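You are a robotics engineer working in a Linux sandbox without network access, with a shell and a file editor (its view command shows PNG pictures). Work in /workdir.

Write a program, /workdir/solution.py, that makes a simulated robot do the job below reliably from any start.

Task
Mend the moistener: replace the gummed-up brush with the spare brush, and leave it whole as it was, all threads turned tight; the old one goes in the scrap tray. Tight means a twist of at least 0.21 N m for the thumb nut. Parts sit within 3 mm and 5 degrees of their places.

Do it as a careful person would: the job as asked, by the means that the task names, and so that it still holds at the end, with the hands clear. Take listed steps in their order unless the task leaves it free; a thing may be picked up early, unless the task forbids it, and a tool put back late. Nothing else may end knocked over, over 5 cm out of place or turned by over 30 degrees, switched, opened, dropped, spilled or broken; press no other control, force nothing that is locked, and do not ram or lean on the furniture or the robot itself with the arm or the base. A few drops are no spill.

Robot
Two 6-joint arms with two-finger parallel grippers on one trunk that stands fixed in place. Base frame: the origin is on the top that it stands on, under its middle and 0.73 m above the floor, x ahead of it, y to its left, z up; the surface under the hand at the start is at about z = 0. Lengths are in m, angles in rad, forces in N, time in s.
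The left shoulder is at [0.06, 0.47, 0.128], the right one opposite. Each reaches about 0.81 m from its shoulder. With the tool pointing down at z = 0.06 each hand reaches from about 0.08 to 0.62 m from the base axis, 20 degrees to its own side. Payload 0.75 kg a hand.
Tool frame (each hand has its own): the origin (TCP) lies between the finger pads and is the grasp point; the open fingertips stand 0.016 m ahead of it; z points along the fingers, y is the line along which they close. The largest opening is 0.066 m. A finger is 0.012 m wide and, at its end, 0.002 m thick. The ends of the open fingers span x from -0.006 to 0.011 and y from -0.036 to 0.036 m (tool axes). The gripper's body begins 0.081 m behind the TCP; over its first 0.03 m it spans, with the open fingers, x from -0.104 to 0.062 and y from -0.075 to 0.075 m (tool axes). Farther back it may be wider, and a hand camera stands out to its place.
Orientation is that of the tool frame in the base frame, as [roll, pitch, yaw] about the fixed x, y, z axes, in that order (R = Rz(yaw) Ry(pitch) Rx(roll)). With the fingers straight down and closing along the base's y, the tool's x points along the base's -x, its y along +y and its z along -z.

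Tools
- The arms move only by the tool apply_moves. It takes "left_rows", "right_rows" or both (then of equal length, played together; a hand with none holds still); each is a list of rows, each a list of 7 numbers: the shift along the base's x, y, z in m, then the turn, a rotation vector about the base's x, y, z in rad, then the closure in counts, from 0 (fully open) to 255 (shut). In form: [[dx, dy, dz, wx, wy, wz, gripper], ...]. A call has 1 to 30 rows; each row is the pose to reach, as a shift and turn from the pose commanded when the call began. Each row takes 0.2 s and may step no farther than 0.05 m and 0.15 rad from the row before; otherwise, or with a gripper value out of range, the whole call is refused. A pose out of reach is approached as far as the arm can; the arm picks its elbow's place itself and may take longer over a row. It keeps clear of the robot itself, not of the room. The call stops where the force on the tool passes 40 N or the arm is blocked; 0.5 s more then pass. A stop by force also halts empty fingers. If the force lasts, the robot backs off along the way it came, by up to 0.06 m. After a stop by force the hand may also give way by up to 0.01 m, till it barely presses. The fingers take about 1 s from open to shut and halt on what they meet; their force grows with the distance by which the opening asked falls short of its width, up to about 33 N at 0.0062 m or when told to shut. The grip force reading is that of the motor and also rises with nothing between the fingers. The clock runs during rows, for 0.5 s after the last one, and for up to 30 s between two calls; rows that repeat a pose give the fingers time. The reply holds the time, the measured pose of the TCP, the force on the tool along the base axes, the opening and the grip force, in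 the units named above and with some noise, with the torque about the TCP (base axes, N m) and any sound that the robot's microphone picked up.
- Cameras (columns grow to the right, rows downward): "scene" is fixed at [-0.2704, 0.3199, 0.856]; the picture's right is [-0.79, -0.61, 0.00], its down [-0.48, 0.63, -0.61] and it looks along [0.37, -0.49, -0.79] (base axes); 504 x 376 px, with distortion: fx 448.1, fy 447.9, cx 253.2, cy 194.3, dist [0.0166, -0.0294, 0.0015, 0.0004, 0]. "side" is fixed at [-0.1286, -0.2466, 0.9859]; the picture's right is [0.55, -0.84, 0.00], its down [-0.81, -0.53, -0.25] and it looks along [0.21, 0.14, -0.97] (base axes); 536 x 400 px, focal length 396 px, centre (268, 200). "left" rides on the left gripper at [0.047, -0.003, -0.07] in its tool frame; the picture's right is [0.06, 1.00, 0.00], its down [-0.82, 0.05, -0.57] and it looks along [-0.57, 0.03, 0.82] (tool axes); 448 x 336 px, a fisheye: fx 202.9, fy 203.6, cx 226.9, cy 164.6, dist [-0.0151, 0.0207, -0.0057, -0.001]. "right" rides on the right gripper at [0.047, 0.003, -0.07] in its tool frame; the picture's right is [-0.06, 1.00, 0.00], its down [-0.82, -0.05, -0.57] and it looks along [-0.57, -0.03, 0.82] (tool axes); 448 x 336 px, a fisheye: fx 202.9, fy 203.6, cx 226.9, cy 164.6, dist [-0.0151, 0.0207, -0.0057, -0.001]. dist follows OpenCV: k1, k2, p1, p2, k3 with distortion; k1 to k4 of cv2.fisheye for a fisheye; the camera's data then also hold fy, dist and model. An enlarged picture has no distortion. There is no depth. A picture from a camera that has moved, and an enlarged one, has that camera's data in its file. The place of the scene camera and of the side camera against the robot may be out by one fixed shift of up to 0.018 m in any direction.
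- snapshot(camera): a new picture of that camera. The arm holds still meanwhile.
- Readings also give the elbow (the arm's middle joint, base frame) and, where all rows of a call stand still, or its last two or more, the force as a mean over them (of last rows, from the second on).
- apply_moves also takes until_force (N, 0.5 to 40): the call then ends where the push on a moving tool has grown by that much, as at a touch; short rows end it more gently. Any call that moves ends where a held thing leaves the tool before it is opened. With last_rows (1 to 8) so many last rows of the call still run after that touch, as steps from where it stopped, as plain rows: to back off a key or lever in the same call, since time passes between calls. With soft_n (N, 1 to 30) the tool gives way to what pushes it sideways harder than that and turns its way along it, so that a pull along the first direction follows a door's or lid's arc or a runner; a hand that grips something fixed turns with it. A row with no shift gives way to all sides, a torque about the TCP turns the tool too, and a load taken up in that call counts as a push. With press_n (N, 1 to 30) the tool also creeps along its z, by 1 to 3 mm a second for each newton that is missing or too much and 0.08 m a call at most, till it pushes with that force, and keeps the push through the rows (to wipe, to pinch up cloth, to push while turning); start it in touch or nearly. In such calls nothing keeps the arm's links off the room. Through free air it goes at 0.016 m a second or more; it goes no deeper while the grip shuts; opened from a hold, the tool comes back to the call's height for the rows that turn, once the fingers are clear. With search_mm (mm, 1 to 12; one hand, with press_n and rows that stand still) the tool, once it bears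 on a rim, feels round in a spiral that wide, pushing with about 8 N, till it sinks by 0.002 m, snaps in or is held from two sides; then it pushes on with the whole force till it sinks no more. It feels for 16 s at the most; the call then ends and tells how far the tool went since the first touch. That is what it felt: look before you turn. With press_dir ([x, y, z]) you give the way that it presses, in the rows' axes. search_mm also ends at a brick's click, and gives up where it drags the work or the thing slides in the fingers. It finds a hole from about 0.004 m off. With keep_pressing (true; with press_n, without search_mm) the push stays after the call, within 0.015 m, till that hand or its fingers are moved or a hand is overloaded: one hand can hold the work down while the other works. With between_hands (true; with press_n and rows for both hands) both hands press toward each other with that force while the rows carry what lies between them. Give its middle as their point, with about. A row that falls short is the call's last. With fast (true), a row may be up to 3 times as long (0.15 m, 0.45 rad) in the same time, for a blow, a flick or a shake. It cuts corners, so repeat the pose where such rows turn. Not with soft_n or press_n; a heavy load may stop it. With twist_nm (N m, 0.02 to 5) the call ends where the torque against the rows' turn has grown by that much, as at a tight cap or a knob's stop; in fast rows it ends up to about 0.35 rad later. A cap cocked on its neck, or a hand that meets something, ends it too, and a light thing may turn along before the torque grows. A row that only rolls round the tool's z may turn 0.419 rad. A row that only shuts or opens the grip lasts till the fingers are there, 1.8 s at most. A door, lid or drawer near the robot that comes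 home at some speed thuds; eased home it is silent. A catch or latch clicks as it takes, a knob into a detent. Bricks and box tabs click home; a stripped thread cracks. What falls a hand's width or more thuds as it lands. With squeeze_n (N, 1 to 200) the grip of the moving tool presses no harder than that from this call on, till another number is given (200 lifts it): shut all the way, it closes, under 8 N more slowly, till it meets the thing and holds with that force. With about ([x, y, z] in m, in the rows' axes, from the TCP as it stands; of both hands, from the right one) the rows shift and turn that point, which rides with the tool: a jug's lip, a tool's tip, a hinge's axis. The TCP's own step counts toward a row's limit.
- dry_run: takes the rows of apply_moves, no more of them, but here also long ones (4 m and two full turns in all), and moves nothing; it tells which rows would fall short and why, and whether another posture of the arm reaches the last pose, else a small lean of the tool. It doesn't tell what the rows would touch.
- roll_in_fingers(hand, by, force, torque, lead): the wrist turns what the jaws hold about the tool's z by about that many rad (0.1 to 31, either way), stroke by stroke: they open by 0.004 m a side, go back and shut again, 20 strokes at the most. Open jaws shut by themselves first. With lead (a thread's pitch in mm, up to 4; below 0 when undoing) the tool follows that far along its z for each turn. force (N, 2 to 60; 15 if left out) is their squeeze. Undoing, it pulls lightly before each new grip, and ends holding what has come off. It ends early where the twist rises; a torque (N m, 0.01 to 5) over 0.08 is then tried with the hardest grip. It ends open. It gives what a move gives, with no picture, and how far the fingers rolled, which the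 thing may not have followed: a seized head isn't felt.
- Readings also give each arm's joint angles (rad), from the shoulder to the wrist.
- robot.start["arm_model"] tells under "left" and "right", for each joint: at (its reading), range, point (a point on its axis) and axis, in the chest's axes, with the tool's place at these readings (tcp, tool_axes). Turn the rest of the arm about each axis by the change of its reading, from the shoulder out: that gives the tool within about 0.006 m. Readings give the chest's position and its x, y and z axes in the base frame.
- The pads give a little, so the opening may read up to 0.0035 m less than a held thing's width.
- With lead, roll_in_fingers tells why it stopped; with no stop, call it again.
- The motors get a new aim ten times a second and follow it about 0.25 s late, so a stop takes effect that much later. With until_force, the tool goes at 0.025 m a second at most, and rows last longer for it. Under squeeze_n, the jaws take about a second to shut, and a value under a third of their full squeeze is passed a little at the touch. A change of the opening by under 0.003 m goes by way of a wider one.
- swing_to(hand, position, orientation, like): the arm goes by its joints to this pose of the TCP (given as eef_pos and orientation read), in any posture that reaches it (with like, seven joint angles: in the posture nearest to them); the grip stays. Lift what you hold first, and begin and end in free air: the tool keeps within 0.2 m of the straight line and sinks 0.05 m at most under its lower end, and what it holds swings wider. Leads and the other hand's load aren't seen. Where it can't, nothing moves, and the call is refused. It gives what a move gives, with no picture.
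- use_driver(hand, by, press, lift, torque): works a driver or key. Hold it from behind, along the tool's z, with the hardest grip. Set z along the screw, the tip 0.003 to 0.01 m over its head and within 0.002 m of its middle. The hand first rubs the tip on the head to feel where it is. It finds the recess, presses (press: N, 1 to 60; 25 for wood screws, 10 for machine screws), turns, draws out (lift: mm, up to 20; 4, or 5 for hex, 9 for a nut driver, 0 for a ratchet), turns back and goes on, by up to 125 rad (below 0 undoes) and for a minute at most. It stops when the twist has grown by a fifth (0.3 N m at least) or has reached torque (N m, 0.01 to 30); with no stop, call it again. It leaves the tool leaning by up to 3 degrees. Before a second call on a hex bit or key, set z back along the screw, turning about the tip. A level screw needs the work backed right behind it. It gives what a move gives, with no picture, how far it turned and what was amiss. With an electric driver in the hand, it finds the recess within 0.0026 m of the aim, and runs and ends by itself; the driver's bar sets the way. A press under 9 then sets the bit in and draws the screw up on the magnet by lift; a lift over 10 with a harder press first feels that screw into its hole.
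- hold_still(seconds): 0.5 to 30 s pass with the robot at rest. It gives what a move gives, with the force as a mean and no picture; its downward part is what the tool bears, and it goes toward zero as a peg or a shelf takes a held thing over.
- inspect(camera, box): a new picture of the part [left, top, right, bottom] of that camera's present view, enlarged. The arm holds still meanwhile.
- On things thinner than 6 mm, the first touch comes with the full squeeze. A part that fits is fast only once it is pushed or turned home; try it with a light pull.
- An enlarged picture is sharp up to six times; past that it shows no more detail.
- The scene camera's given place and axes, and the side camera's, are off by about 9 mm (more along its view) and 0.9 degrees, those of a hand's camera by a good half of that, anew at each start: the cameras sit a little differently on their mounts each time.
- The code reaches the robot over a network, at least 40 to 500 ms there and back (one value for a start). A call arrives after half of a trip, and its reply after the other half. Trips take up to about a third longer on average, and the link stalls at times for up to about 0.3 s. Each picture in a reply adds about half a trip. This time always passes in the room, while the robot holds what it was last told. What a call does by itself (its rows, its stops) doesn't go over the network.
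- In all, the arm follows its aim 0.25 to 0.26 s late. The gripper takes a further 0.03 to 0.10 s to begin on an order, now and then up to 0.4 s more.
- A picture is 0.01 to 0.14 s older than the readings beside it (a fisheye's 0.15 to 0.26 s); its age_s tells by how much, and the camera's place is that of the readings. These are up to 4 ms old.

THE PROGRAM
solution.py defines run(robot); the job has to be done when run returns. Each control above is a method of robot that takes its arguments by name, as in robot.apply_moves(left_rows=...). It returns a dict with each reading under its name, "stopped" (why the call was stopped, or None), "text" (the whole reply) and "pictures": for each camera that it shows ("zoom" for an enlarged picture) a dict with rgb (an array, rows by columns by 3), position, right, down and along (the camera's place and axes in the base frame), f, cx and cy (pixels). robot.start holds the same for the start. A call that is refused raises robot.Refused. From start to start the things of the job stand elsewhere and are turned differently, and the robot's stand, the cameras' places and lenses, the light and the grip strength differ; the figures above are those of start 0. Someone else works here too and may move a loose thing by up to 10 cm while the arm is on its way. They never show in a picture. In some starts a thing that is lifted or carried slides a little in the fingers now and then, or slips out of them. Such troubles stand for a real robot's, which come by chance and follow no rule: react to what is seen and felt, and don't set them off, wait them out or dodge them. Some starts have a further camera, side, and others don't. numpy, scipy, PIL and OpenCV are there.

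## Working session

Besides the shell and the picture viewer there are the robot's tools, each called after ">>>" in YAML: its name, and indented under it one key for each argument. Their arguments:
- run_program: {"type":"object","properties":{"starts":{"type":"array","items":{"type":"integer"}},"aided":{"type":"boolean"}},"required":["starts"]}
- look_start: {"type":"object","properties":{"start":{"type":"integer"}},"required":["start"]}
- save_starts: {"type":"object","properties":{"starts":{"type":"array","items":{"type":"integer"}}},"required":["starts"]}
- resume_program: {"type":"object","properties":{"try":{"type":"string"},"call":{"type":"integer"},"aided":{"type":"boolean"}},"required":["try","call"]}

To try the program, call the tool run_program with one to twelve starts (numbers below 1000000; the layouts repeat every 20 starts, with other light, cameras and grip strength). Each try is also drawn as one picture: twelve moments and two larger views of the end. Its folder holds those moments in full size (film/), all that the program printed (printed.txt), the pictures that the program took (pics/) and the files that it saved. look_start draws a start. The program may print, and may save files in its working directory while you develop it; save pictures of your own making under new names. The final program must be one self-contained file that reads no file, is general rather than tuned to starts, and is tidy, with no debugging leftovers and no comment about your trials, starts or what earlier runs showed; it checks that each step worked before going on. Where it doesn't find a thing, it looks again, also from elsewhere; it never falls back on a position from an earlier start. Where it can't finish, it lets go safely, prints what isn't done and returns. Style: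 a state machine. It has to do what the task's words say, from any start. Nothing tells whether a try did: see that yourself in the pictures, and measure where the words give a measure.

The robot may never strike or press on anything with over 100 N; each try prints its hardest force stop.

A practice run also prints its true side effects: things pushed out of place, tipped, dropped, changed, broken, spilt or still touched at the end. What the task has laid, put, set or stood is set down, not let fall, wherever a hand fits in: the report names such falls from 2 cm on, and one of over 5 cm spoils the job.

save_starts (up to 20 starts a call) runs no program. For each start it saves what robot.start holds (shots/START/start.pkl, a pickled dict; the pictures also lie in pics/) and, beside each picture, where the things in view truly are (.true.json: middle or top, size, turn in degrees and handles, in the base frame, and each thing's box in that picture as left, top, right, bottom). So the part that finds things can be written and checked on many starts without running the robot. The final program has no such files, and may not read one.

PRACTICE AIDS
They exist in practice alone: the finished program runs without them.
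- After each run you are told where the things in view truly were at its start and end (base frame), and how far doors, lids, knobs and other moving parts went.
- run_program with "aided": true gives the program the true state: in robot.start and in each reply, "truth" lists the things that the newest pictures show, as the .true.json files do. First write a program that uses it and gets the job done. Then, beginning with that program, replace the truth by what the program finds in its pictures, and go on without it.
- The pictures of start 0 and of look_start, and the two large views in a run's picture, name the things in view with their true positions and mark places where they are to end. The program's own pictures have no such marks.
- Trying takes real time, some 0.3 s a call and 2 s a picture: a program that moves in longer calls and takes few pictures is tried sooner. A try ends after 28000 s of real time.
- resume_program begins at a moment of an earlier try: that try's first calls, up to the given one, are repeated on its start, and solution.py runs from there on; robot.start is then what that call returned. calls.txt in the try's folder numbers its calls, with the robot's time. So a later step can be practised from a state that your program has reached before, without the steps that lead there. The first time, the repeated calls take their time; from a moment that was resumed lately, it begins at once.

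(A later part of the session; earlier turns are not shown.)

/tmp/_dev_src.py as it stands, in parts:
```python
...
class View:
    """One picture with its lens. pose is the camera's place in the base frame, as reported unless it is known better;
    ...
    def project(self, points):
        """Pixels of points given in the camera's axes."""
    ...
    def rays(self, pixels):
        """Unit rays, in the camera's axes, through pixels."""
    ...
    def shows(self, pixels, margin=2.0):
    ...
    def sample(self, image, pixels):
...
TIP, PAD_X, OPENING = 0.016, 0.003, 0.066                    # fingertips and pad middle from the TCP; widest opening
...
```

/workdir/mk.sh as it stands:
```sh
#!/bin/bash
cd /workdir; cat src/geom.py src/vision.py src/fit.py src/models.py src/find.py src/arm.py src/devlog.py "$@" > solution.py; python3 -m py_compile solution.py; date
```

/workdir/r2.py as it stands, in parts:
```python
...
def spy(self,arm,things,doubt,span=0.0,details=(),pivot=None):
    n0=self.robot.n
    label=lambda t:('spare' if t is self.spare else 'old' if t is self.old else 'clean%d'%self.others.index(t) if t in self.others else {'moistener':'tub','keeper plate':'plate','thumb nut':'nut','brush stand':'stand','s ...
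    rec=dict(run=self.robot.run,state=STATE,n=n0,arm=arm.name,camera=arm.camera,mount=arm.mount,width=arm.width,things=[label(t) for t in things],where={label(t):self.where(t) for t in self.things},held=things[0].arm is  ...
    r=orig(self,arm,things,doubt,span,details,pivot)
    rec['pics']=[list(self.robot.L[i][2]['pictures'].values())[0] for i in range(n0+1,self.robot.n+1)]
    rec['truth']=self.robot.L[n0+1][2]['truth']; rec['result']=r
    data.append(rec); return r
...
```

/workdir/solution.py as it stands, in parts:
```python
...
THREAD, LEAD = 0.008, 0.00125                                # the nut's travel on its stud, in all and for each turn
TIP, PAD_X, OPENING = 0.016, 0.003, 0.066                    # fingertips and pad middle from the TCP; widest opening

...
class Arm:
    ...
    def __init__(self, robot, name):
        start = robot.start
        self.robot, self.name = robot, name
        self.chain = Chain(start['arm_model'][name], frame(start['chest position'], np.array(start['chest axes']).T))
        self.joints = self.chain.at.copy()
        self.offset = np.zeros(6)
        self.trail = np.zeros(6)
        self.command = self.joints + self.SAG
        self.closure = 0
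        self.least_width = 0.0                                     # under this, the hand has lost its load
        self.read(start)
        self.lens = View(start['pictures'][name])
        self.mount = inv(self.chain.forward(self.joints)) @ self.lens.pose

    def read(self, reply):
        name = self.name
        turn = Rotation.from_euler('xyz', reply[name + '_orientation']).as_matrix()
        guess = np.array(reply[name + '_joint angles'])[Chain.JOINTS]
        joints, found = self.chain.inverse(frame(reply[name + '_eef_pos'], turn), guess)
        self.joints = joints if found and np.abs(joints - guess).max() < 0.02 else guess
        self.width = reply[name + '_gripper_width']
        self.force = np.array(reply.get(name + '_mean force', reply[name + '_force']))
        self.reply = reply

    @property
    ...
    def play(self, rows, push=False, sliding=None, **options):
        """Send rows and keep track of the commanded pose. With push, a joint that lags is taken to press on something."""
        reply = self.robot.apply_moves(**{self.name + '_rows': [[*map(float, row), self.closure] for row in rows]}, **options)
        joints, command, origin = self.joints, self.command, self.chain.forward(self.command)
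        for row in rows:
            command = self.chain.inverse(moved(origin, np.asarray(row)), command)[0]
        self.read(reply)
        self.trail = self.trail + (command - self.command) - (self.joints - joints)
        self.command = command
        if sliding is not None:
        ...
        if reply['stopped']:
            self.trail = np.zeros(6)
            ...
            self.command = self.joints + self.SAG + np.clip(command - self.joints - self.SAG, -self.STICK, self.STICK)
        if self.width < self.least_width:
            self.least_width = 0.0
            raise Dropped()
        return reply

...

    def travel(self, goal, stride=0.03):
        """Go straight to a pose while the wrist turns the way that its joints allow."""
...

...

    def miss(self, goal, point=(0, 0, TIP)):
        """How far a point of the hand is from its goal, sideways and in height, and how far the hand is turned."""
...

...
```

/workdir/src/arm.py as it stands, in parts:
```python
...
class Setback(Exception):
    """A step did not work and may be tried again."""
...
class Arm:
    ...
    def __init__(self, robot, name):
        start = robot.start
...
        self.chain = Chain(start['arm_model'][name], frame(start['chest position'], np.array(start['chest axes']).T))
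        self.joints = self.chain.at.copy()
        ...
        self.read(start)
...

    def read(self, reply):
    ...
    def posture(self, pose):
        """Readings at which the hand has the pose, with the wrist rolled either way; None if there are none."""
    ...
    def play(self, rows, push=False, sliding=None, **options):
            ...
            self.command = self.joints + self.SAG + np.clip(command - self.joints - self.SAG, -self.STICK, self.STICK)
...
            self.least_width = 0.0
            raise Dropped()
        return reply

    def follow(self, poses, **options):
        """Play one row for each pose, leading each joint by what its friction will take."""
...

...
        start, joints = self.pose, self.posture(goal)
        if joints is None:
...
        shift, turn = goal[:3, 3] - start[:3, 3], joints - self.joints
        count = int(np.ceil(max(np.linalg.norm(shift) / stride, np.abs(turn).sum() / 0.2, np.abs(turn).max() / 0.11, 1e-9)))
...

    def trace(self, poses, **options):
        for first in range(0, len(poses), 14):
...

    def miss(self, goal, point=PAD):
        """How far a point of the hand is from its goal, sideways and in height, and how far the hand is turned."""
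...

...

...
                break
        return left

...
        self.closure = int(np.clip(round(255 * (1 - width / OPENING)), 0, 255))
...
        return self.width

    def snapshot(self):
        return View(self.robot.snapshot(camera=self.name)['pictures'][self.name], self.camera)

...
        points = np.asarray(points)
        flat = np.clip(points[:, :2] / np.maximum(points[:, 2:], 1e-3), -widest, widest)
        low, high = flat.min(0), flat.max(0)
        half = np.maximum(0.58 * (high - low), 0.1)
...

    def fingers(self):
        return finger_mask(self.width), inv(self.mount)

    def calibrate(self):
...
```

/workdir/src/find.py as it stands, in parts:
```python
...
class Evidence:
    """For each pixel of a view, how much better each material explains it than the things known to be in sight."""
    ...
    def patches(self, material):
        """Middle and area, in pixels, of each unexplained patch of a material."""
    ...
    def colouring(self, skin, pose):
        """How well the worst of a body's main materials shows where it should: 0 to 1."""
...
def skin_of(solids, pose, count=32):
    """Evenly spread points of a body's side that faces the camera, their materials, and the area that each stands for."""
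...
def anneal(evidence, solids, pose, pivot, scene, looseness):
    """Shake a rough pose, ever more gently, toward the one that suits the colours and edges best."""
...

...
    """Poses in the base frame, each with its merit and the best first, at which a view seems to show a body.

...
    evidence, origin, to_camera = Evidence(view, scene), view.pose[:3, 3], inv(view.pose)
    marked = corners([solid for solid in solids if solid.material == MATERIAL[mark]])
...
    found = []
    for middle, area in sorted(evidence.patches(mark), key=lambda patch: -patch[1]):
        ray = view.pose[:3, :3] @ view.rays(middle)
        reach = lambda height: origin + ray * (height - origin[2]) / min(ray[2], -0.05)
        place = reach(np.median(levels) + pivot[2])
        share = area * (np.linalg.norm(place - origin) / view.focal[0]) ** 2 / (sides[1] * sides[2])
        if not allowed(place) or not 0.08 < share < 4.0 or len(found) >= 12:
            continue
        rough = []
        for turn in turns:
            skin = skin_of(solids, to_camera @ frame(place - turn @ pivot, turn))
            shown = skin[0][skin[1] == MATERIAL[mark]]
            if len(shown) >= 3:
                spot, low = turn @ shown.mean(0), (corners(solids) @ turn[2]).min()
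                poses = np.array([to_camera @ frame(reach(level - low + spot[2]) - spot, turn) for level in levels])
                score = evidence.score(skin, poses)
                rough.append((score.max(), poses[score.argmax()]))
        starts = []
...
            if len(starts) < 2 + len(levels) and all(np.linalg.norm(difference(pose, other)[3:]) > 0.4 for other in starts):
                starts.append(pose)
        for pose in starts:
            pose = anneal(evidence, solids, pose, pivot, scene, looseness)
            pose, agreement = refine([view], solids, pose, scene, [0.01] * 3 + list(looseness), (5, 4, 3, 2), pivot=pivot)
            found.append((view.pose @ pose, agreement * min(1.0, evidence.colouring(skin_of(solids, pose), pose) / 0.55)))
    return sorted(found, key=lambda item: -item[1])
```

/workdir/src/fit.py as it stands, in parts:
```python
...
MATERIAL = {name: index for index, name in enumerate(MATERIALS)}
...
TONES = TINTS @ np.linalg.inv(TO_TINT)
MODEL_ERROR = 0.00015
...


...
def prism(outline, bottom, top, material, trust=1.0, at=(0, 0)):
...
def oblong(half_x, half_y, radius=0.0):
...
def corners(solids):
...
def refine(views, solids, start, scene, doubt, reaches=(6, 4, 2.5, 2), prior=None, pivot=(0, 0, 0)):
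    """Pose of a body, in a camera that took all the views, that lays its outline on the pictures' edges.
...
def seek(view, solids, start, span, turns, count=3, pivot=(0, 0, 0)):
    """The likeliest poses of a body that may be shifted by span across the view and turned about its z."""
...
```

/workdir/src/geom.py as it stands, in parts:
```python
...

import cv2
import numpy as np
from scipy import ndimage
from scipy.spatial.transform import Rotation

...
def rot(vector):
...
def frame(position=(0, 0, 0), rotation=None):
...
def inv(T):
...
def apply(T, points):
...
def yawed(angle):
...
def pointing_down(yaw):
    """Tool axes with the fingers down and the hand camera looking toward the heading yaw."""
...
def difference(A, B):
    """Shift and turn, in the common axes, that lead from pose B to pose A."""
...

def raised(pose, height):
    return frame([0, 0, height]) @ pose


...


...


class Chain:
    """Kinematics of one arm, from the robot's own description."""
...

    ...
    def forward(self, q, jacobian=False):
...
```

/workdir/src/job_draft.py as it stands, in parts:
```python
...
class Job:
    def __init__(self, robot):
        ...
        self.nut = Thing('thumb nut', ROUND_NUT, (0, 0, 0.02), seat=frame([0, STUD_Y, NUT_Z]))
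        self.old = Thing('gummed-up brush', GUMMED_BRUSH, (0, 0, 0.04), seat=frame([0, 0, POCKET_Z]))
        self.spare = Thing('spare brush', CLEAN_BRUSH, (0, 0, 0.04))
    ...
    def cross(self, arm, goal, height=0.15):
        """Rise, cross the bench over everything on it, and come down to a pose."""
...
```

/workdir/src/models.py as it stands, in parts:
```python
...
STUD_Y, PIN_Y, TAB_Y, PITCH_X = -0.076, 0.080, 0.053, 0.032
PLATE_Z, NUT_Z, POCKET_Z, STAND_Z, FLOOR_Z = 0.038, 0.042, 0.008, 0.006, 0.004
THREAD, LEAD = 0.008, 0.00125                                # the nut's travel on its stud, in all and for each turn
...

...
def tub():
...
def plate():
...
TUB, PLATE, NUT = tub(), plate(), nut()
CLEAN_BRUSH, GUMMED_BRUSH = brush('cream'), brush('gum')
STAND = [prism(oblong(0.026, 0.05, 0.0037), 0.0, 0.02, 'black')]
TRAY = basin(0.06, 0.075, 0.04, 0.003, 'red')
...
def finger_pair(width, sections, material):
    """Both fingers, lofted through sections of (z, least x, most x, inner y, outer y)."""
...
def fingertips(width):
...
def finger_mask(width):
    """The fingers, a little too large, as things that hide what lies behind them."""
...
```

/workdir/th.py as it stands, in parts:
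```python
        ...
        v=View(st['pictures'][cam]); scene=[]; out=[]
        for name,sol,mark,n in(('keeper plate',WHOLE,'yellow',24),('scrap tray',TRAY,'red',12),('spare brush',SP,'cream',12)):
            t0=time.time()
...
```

```bash
cd /workdir && python3 - <<'E'
import re
s=open('src/arm.py').read()
s=s.replace("""        if self.width < self.least_width:
            self.least_width = 0.0
""","""        if self.least_width and (self.width < self.least_width or 'left the tool' in (reply['stopped'] or '')):
            self.least_width = 0.0
""")
a=s.index("    def travel(self"); b=s.index("    def trace(self")
s=s[:a]+'''    def route(self, goal, stride=0.03):
        """Poses along the straight way to a goal, with the wrist turning as its joints allow."""
        start, joints = self.pose, self.posture(goal)
        if joints is None:
            raise Setback(f'a place is out of reach of the {self.name} hand')
        shift, turn = goal[:3, 3] - start[:3, 3], joints - self.joints
        count = int(np.ceil(max(np.linalg.norm(shift) / stride, np.abs(turn).sum() / 0.2, np.abs(turn).max() / 0.11, 1e-9)))
        return [frame(start[:3, 3] + share * shift, self.chain.forward(self.joints + self.offset + share * turn)[:3, :3])
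                for share in np.arange(count + 1) / count]

'''+s[b:]
a=s.index("    def grip(self"); 
s=s[:a]+'''    def feel(self, goal, way=(0, 0, -1), step=0.004):
        """Go on to a goal along a way, step by step, until something resists; returns the distance left."""
        way = np.asarray(way, float)
        distance = lambda: (apply(goal, PAD) - apply(self.pose, PAD)) @ way
        left = aim = distance()
        while left > 0.001 and left - aim < 0.011:
            aim = min(aim, left) - step if aim > step else min(aim - left / 2, 0.0) if aim <= 0 else 0.0
            stopped = self.follow([frame(-aim * way) @ goal], push=True)['stopped']
            before, left, push = left, distance(), -self.force @ way
            trace('feel', left * 1000, aim * 1000, (apply(self.pose, PAD) - apply(goal, PAD) + left * way) * 1000, self.force, stopped or '')  # DEV
            if stopped or push > 16 or (push > 10 and before - left < 0.3 * step):
                self.follow([self.pose], push=True)
                break
        return left

    def grip(self, width, **options):
        self.closure = int(np.clip(round(255 * (1 - width / OPENING)), 0, 255))
        self.play([np.zeros(6)], push=True, **options)
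        return self.width

    def snapshot(self):
        return View(self.robot.snapshot(camera=self.name)['pictures'][self.name], self.camera)

    def zoom(self, whole, points, widest=0.8):
        """An enlarged part of the whole picture, round points given in the camera's axes."""
        points = np.asarray(points)
        flat = np.clip(points[:, :2] / np.maximum(points[:, 2:], 1e-3), -widest, widest)
        low, high = flat.min(0), flat.max(0)
        half = np.maximum(0.58 * (high - low), 0.1)
        ends = np.c_[[(low + high) / 2 - half, (low + high) / 2 + half], [1, 1]]
        box = np.clip(whole.project(ends), 0, [whole.width - 1, whole.height - 1]).round().astype(int)
        return View(self.robot.inspect(camera=self.name, box=box.ravel().tolist())['pictures']['zoom'], self.camera, whole)

    def fingers(self):
        return finger_mask(self.width), inv(self.mount)

    def calibrate(self):
        """Find where the camera sits on its mount, from the open fingertips; returns whether they were seen."""
        solids, given, whole = fingertips(OPENING), inv(self.mount), self.snapshot()
        views = [whole, self.zoom(whole, apply(given, [[x, y, TIP] for x in (-0.02, 0.02) for y in (-0.055, 0.055)]))]
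        fits = [refine([whole], solids, frame([0, 0, depth]) @ pose, [], [0.005] * 3 + [0.004] * 3, (8, 5, 3), given)
                for pose in seek(whole, solids, given, 0.012, [0.0], 1) for depth in (-0.007, 0.0, 0.007)]
        pose, agreement = refine(views, solids, max(fits, key=lambda fit: fit[1])[0], [], [0.005] * 3 + [0.003] * 3, (4, 3, 2), given)
        trace('calibrate', self.name, agreement, difference(pose, given) * 1000)  # DEV
        if agreement > GOOD_FIT:
            self.mount = inv(pose)
        return agreement > GOOD_FIT
'''
s=s.replace("""        self.lens = View(start['pictures'][name])
        self.mount = inv(self.chain.forward(self.joints)) @ self.lens.pose
""","""        self.mount = inv(self.chain.forward(self.joints)) @ View(start['pictures'][name]).pose
""")
s=s.replace("""        self.robot, self.name = robot, name
""","""        self.robot, self.name, self.side = robot, name, 1 if name == 'left' else -1
""")
s=s.replace("""        self.reply = reply
""","")
s=s.replace("point=(0, 0, TIP)","point=PAD")
s=s.replace("""            aim = min(aim, left) - step if aim > step else min(aim - left / 2, 0.0) if aim <= 0 else 0.0
""","""            aim = max(min(aim, left) - step, 0.0) if aim > 0 else aim - min(left, step)
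""")
open('src/arm.py','w').write(s)

s=open('src/models.py').read()
s=s.replace("TIP, PAD_X, OPENING = 0.016, 0.003, 0.066                    # fingertips and pad middle from the TCP; widest opening",
"TIP, OPENING = 0.016, 0.066                                  # the fingertips ahead of the TCP; their widest opening\nPAD = np.array([0.003, 0.0, TIP])                            # the middle between the fingertips, in the tool's axes")
open('src/models.py','w').write(s)

s=open('src/fit.py').read()
s=s.replace("MODEL_ERROR = 0.00015\n","MODEL_ERROR = 0.00015\nGOOD_FIT = 0.45                                              # the least share of an outline that a picture must bear out\n")
open('src/fit.py','w').write(s)

s=open('src/find.py').read()
a=s.index("def hunt(view"); 
s=s[:a]+'''def hunt(view, solids, mark, turns, levels, looseness, scene, allowed):
    """Poses in the base frame, each with its merit and the best first, at which a view seems to show a body.

    The body has a patch of the material mark, about one of the turns, and its lowest point near one of the levels."""
    evidence, origin, to_camera = Evidence(view, scene), view.pose[:3, 3], inv(view.pose)
    marked = corners([solid for solid in solids if solid.material == MATERIAL[mark]])
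    pivot, sides, looseness = marked.mean(0), np.sort(np.ptp(marked, axis=0)), np.array([looseness, looseness, 0.12])
    found = []
    for middle, area in sorted(evidence.patches(mark), key=lambda patch: -patch[1]):
        ray = view.pose[:3, :3] @ view.rays(middle)
        reach = lambda height: origin + ray * (height - origin[2]) / min(ray[2], -0.05)
        place = reach(np.median(levels) + pivot[2])
        share = area * (np.linalg.norm(place - origin) / view.focal[0]) ** 2 / (sides[1] * sides[2])
        if not allowed(place) or not 0.08 < share < 4.0 or len(found) >= 12:
            continue
        rough = []
        for turn in turns:
            skin = skin_of(solids, to_camera @ frame(place - turn @ pivot, turn))
            shown = skin[0][skin[1] == MATERIAL[mark]]
            if len(shown) >= 3:
                spot, low = turn @ shown.mean(0), (corners(solids) @ turn[2]).min()
                poses = np.array([to_camera @ frame(reach(level - low + spot[2]) - spot, turn) for level in levels])
                score = evidence.score(skin, poses)
                rough.append((score.max(), poses[score.argmax()]))
        starts = []
        for _, pose in sorted(rough, key=lambda item: -item[0]):
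            if len(starts) < 2 + len(levels) and all(np.linalg.norm(difference(pose, other)[3:]) > 0.4 for other in starts):
                starts.append(pose)
        for pose in starts:
            pose = anneal(evidence, solids, pose, pivot, scene, looseness)
            pose, agreement = refine([view], solids, pose, scene, [0.01] * 3 + list(looseness), (5, 4, 3, 2), pivot=pivot)
            found.append((view.pose @ pose, agreement * min(1.0, evidence.colouring(skin_of(solids, pose), pose) / 0.55)))
    return sorted(found, key=lambda item: -item[1])
'''
open('src/find.py','w').write(s)
E
cat > src/world.py <<'E'

# ---------------------------------------------------------------- the things and the bench

def cloud(solids, spacing=0.008):
    """Points along the edges of solids."""
    lines = [np.linspace(a, b, 2 + int(np.linalg.norm(b - a) / spacing)) for solid in solids for a, b in solid.corners[solid.edges]]
    return np.unique(np.vstack(lines).round(5), axis=0)


FINGERS = cloud(finger_pair(0.0, [(TIP, -0.0015, 0.0087, 0.0001, 0.0015), (-0.025, -0.0163, 0.0175, 0.0039, 0.0175),
                                  (-0.081, -0.042, 0.0247, 0.006, 0.042)], 'black'))
PALM = cloud([prism(oblong(0.083, 0.075), -0.111, -0.081, 'black', at=(-0.021, 0)),
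              prism(oblong(0.014, 0.02), -0.1, -0.064, 'black', at=(0.048, 0))], 0.02)
ON_FACE, ON_EDGE = rot([0, np.pi / 2, 0]), rot([np.pi / 2, 0, 0])
POLE_RADIUS = 0.045

Hold = namedtuple('Hold', 'pose width cost')                 # the hand's pose in the thing's axes


def hand_cloud(width):
    return np.vstack([FINGERS + np.sign(FINGERS) * [0, width / 2, 0], PALM])


def hand_pose(point, heading, lean=0.0):
    """The hand with its fingertips at a point, facing heading and leaning so that the tips lead."""
    return frame(point, pointing_down(heading) @ rot([0, -lean, 0])) @ frame(-PAD)


def pinches(point, heading, leans, depth, width, cost=0.0):
    """Holds across a width, with the fingertips depth beyond a point."""
    return [Hold(backed(hand_pose(point, heading, lean), -depth), width, cost) for lean in np.radians(leans)]


def circle(count, whole=2 * np.pi):
    return [yawed(whole * k / count) for k in range(count)]


NUT_HOLDS = (pinches((0, 0, 0.0187), 0, (0, 20, -20, -35, -45), 0.004, 0.0272)
             + pinches((0, 0, 0.0187), 0, (-130, -135), 0.0, 0.0272))
PLATE_HOLDS = [hold for heading in (0, np.pi) for hold in pinches((0, TAB_Y, 0.02), heading, (0, 17, -17, 30), 0.005, 0.0116)]
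BRUSH_HOLDS = (pinches((0, 0, 0.045), np.pi / 2, (0, 7, 14, 21, -14, -45, 45, 90, -90), 0.006, 0.0122)
               + pinches((0, 0, 0.044), 0, (0, -45, -50), 0.002, 0.061, 0.6) + pinches((0, 0, 0.044), 0, (90, -90), 0.004, 0.061, 0.3))


class Thing:
    """A rigid thing. place is its pose in the axes of its host (an arm or another thing), or in the base frame if it
    has no host; it is None while the thing is lost. twins are the turns that leave it looking the same, rests the ways
    it can lie, and levels the heights over its seat at which a hand that brings it looks again."""

    def __init__(self, name, solids, mark=None, holds=(), twins=1, rests=(), seat=None, levels=()):
        self.name, self.solids, self.mark, self.holds, self.seat, self.levels = name, solids, mark, holds, seat, levels
        self.twins = [frame(rotation=turn) for turn in circle(twins)]
        self.rests = [np.eye(3), *rests]
        self.cloud = cloud(solids)
        self.middle = (self.cloud.min(0) + self.cloud.max(0)) / 2
        self.host = self.place = self.last_seen = None

    @property
    def pose(self):
        if self.host is None:
            return self.place
        return None if self.host.pose is None else self.host.pose @ self.place

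    def put(self, pose, host=None):
        self.host, self.place = host, pose if host is None else inv(host.pose) @ pose

    def lose(self):
        self.last_seen = apply(self.pose, self.middle)
        self.put(None)

    def lowest(self, pose):
        return apply(pose, self.cloud)[:, 2].min()

    def resting(self, turn, point):
        """The pose with a turn that has the thing's middle over a point and its lowest part at that point's height."""
        middle = turn @ self.middle
        return frame(np.asarray(point) - [middle[0], middle[1], self.lowest(frame(rotation=turn))], turn)


class Bench:
    """All that is known of the bench: the things of the job, where it is bare, and how high other things may stand."""
    ORIGIN, CELL, SHAPE = np.array([-0.15, -0.75]), 0.01, (90, 150)

    def __init__(self):
        brush_kind = dict(holds=BRUSH_HOLDS, twins=2, rests=[ON_FACE, ON_EDGE], levels=(0.08, 0.034))
        self.tub = Thing('moistener', TUB, 'yellow')
        self.plate = Thing('keeper plate', PLATE, 'yellow', PLATE_HOLDS, seat=frame([0, 0, PLATE_Z]), levels=(0.056, 0.028))
        self.nut = Thing('thumb nut', NUT, 'red', NUT_HOLDS, 24, [ON_FACE, ON_FACE @ ON_FACE],
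                         frame([0, STUD_Y, NUT_Z + THREAD]), (0.06, 0.038))
        self.old = Thing('gummed-up brush', GUMMED_BRUSH, 'gum', **brush_kind)
        self.spare = Thing('spare brush', CLEAN_BRUSH, 'cream', **brush_kind)
        self.brushes = [Thing('brush', CLEAN_BRUSH) for _ in range(3)]
        self.stand, self.tray = Thing('brush stand', STAND), Thing('scrap tray', TRAY, 'red', twins=2)
        self.parts = [self.nut, self.spare, self.old, self.plate]
        self.things = [self.tub, self.tray, self.stand] + self.parts + self.brushes
        places = [self.plate.seat, frame([0, STUD_Y, NUT_Z])] + [frame([k * PITCH_X, 0, POCKET_Z]) for k in (-1, 0, 1)]
        for thing, place in zip([self.plate, self.nut] + self.brushes, places):
            thing.host, thing.place = self.tub, place
        self.cells = np.moveaxis(np.indices(self.SHAPE), 0, -1) * self.CELL + self.ORIGIN
        self.bare, self.height = np.zeros(self.SHAPE, bool), np.zeros(self.SHAPE)

    def known(self, but=()):
        return [thing for thing in self.things if thing.pose is not None and thing not in but]

    def group(self, thing):
        """A thing and all that sits in it."""
        return [thing] + [other for other in self.things if other.host is thing]

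    def scene(self, camera, but=()):
        return [(thing.solids, inv(camera) @ thing.pose) for thing in self.known(but)]

    def at(self, table, points):
        index = np.clip(((points[..., :2] - self.ORIGIN) / self.CELL).round().astype(int), 0, np.array(self.SHAPE) - 1)
        return table[index[..., 0], index[..., 1]]

    def chart(self, sights):
        """Map the bench from views, each listed with the fingers that it shows; unknown things are taken to be steep."""
        bare, covered = np.zeros(self.SHAPE, bool), np.zeros(self.SHAPE, bool)
        for view, fingers in sights:
            evidence, tints = Evidence(view, fingers + self.scene(view.pose)), view.tints()
            slope = np.hypot(*np.gradient(cv2.GaussianBlur(tints[..., 0], (0, 0), 1.0)))
            plain = (np.abs(tints - [-0.12, -0.01, 0.0]) < [0.45, 0.07, 0.04]).all(-1) & (slope < 0.03)
            seen = apply(inv(view.pose), np.dstack([self.cells, np.zeros(self.SHAPE)]))
            pixels = view.project(seen)
            under = lambda mask: view.sample(ndimage.minimum_filter(mask, 3).astype(np.float32), pixels) > 0.5
            valid = (view.shows(pixels) & (seen[..., 2] > 0.01) & under(evidence.open & ~evidence.known)
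                     & (view.pose[2, 3] > 0.55 * np.linalg.norm(seen, axis=-1)))
            bare |= ndimage.binary_opening(valid & under(plain), np.ones((3, 3)))
            covered |= valid & ~under(plain)
        labels = ndimage.label(bare)[0]
        self.bare = bare & (np.bincount(labels.ravel())[labels] > 150)
        self.height = np.minimum(2 * self.CELL * ndimage.distance_transform_edt(ndimage.binary_closing(covered) & ~self.bare), 0.27)

    def relief(self, but=()):
        """The height of whatever stands on each cell of the bench."""
        relief = self.height.copy()
        for thing in self.known(but):
            for solid in thing.solids:
                points, mask = apply(thing.pose, solid.corners), np.zeros(self.SHAPE, np.uint8)
                outline = ((points[:, :2] - self.ORIGIN) / self.CELL)[:, ::-1].round().astype(np.int32)
                relief = np.maximum(relief, cv2.fillConvexPoly(mask, cv2.convexHull(outline), 1) * points[:, 2].max())
        return relief

    def gap(self, points, things):
        """About the least distance from some points to some things."""
        least = 0.05
        for thing in things:
            local = apply(inv(thing.pose), points)
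            local = local[((local > thing.cloud.min(0) - least) & (local < thing.cloud.max(0) + least)).all(1)]
            for solid in thing.solids if len(local) else ():
                least = min(least, (local @ solid.planes[:, :3].T - solid.planes[:, 3]).max(1).min())
        return least

    def clearance(self, points, but, floor=0.0):
        """About the least distance from some points to the bench, the pole and all but one of the things."""
        unknown = np.maximum(self.at(self.height, points) - 0.03, 0.0)
        return min((points[:, 2] - floor - unknown).min(), np.linalg.norm(points[:, :2], axis=1).min() - POLE_RADIUS,
                   self.gap(points, self.known([but])))

    def spots(self, thing, turn, count=5):
        """Poses with a turn at which a thing could lie on the bare bench, the nearest first, each with its cost."""
        room = self.CELL * ndimage.distance_transform_edt(self.bare & (self.relief([thing]) == 0))
        centres = self.cells[(self.cells[..., 0] > 0.1) & (np.linalg.norm(self.cells, axis=-1) > 0.17) & (room > 0.03)]
        outline = apply(thing.resting(turn, (0, 0, 0)), thing.cloud)[::5, :2]
        least = self.at(room, centres[:, None] + outline).min(1, initial=1.0)
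        costs = 2 * np.linalg.norm(centres - apply(thing.pose, thing.middle)[:2], axis=1) + 8 * np.maximum(0.04 - least, 0)
        costs[least < 0.015] = np.inf
        found = []
        while len(found) < count and np.isfinite(costs).any():
            best = costs.argmin()
            found.append((thing.resting(turn, (*centres[best], 0)), costs[best]))
            costs[np.linalg.norm(centres - centres[best], axis=1) < 0.06] = np.inf
        return found

    def in_the_way(self, thing):
        """Whether a loose part is not upright, or lies on or against the moistener or the tray."""
        others = [other for other in self.known() if other in self.group(self.tub) + [self.tray]]
        return thing.host is None and (tilt(thing.pose) > 0.2 or self.gap(apply(thing.pose, thing.cloud), others) < 0.005)

    def sort_in(self, thing):
        """Note where a part that was seen by itself belongs: in the tray, on its seat, or nowhere."""
        if thing is self.old and self.tray.pose is not None:
            inside = apply(inv(self.tray.pose) @ thing.pose, thing.middle)
            if (np.abs(inside) < corners(TRAY).max(0) + [0, 0, 0.012]).all():
                return thing.put(thing.pose, self.tray)
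        for twin in thing.twins if thing.seat is not None else ():
            miss = difference(thing.pose @ twin, self.tub.pose @ thing.seat)
            shift = miss[:3] + np.cross(miss[3:], thing.middle)
            play = (THREAD, 0.25) if thing is self.nut else (0.0, 0.08)
            if np.linalg.norm(shift[:2]) < 0.0045 and -0.006 - play[0] < shift[2] < 0.006 and np.linalg.norm(miss[3:]) < play[1]:
                thing.host, thing.place = self.tub, raised(thing.seat, np.clip(shift[2], -play[0], 0.0))
                return
E
python3 - <<'E'
s=open('/workdir/src/geom.py').read()
s=s.replace("import numpy as np\nimport cv2\n","from collections import Counter, namedtuple\n\nimport cv2\nimport numpy as np\n")
s=s.replace('''class Chain:''','''def raised(pose, height):
    return frame([0, 0, height]) @ pose


def backed(hand, distance):
    return hand @ frame([0, 0, -distance])


def tilt(pose):
    return np.arccos(np.clip(pose[2, 2], -1, 1))


class Chain:''')
open('/workdir/src/geom.py','w').write(s)
E
```

```text
(no output)
```

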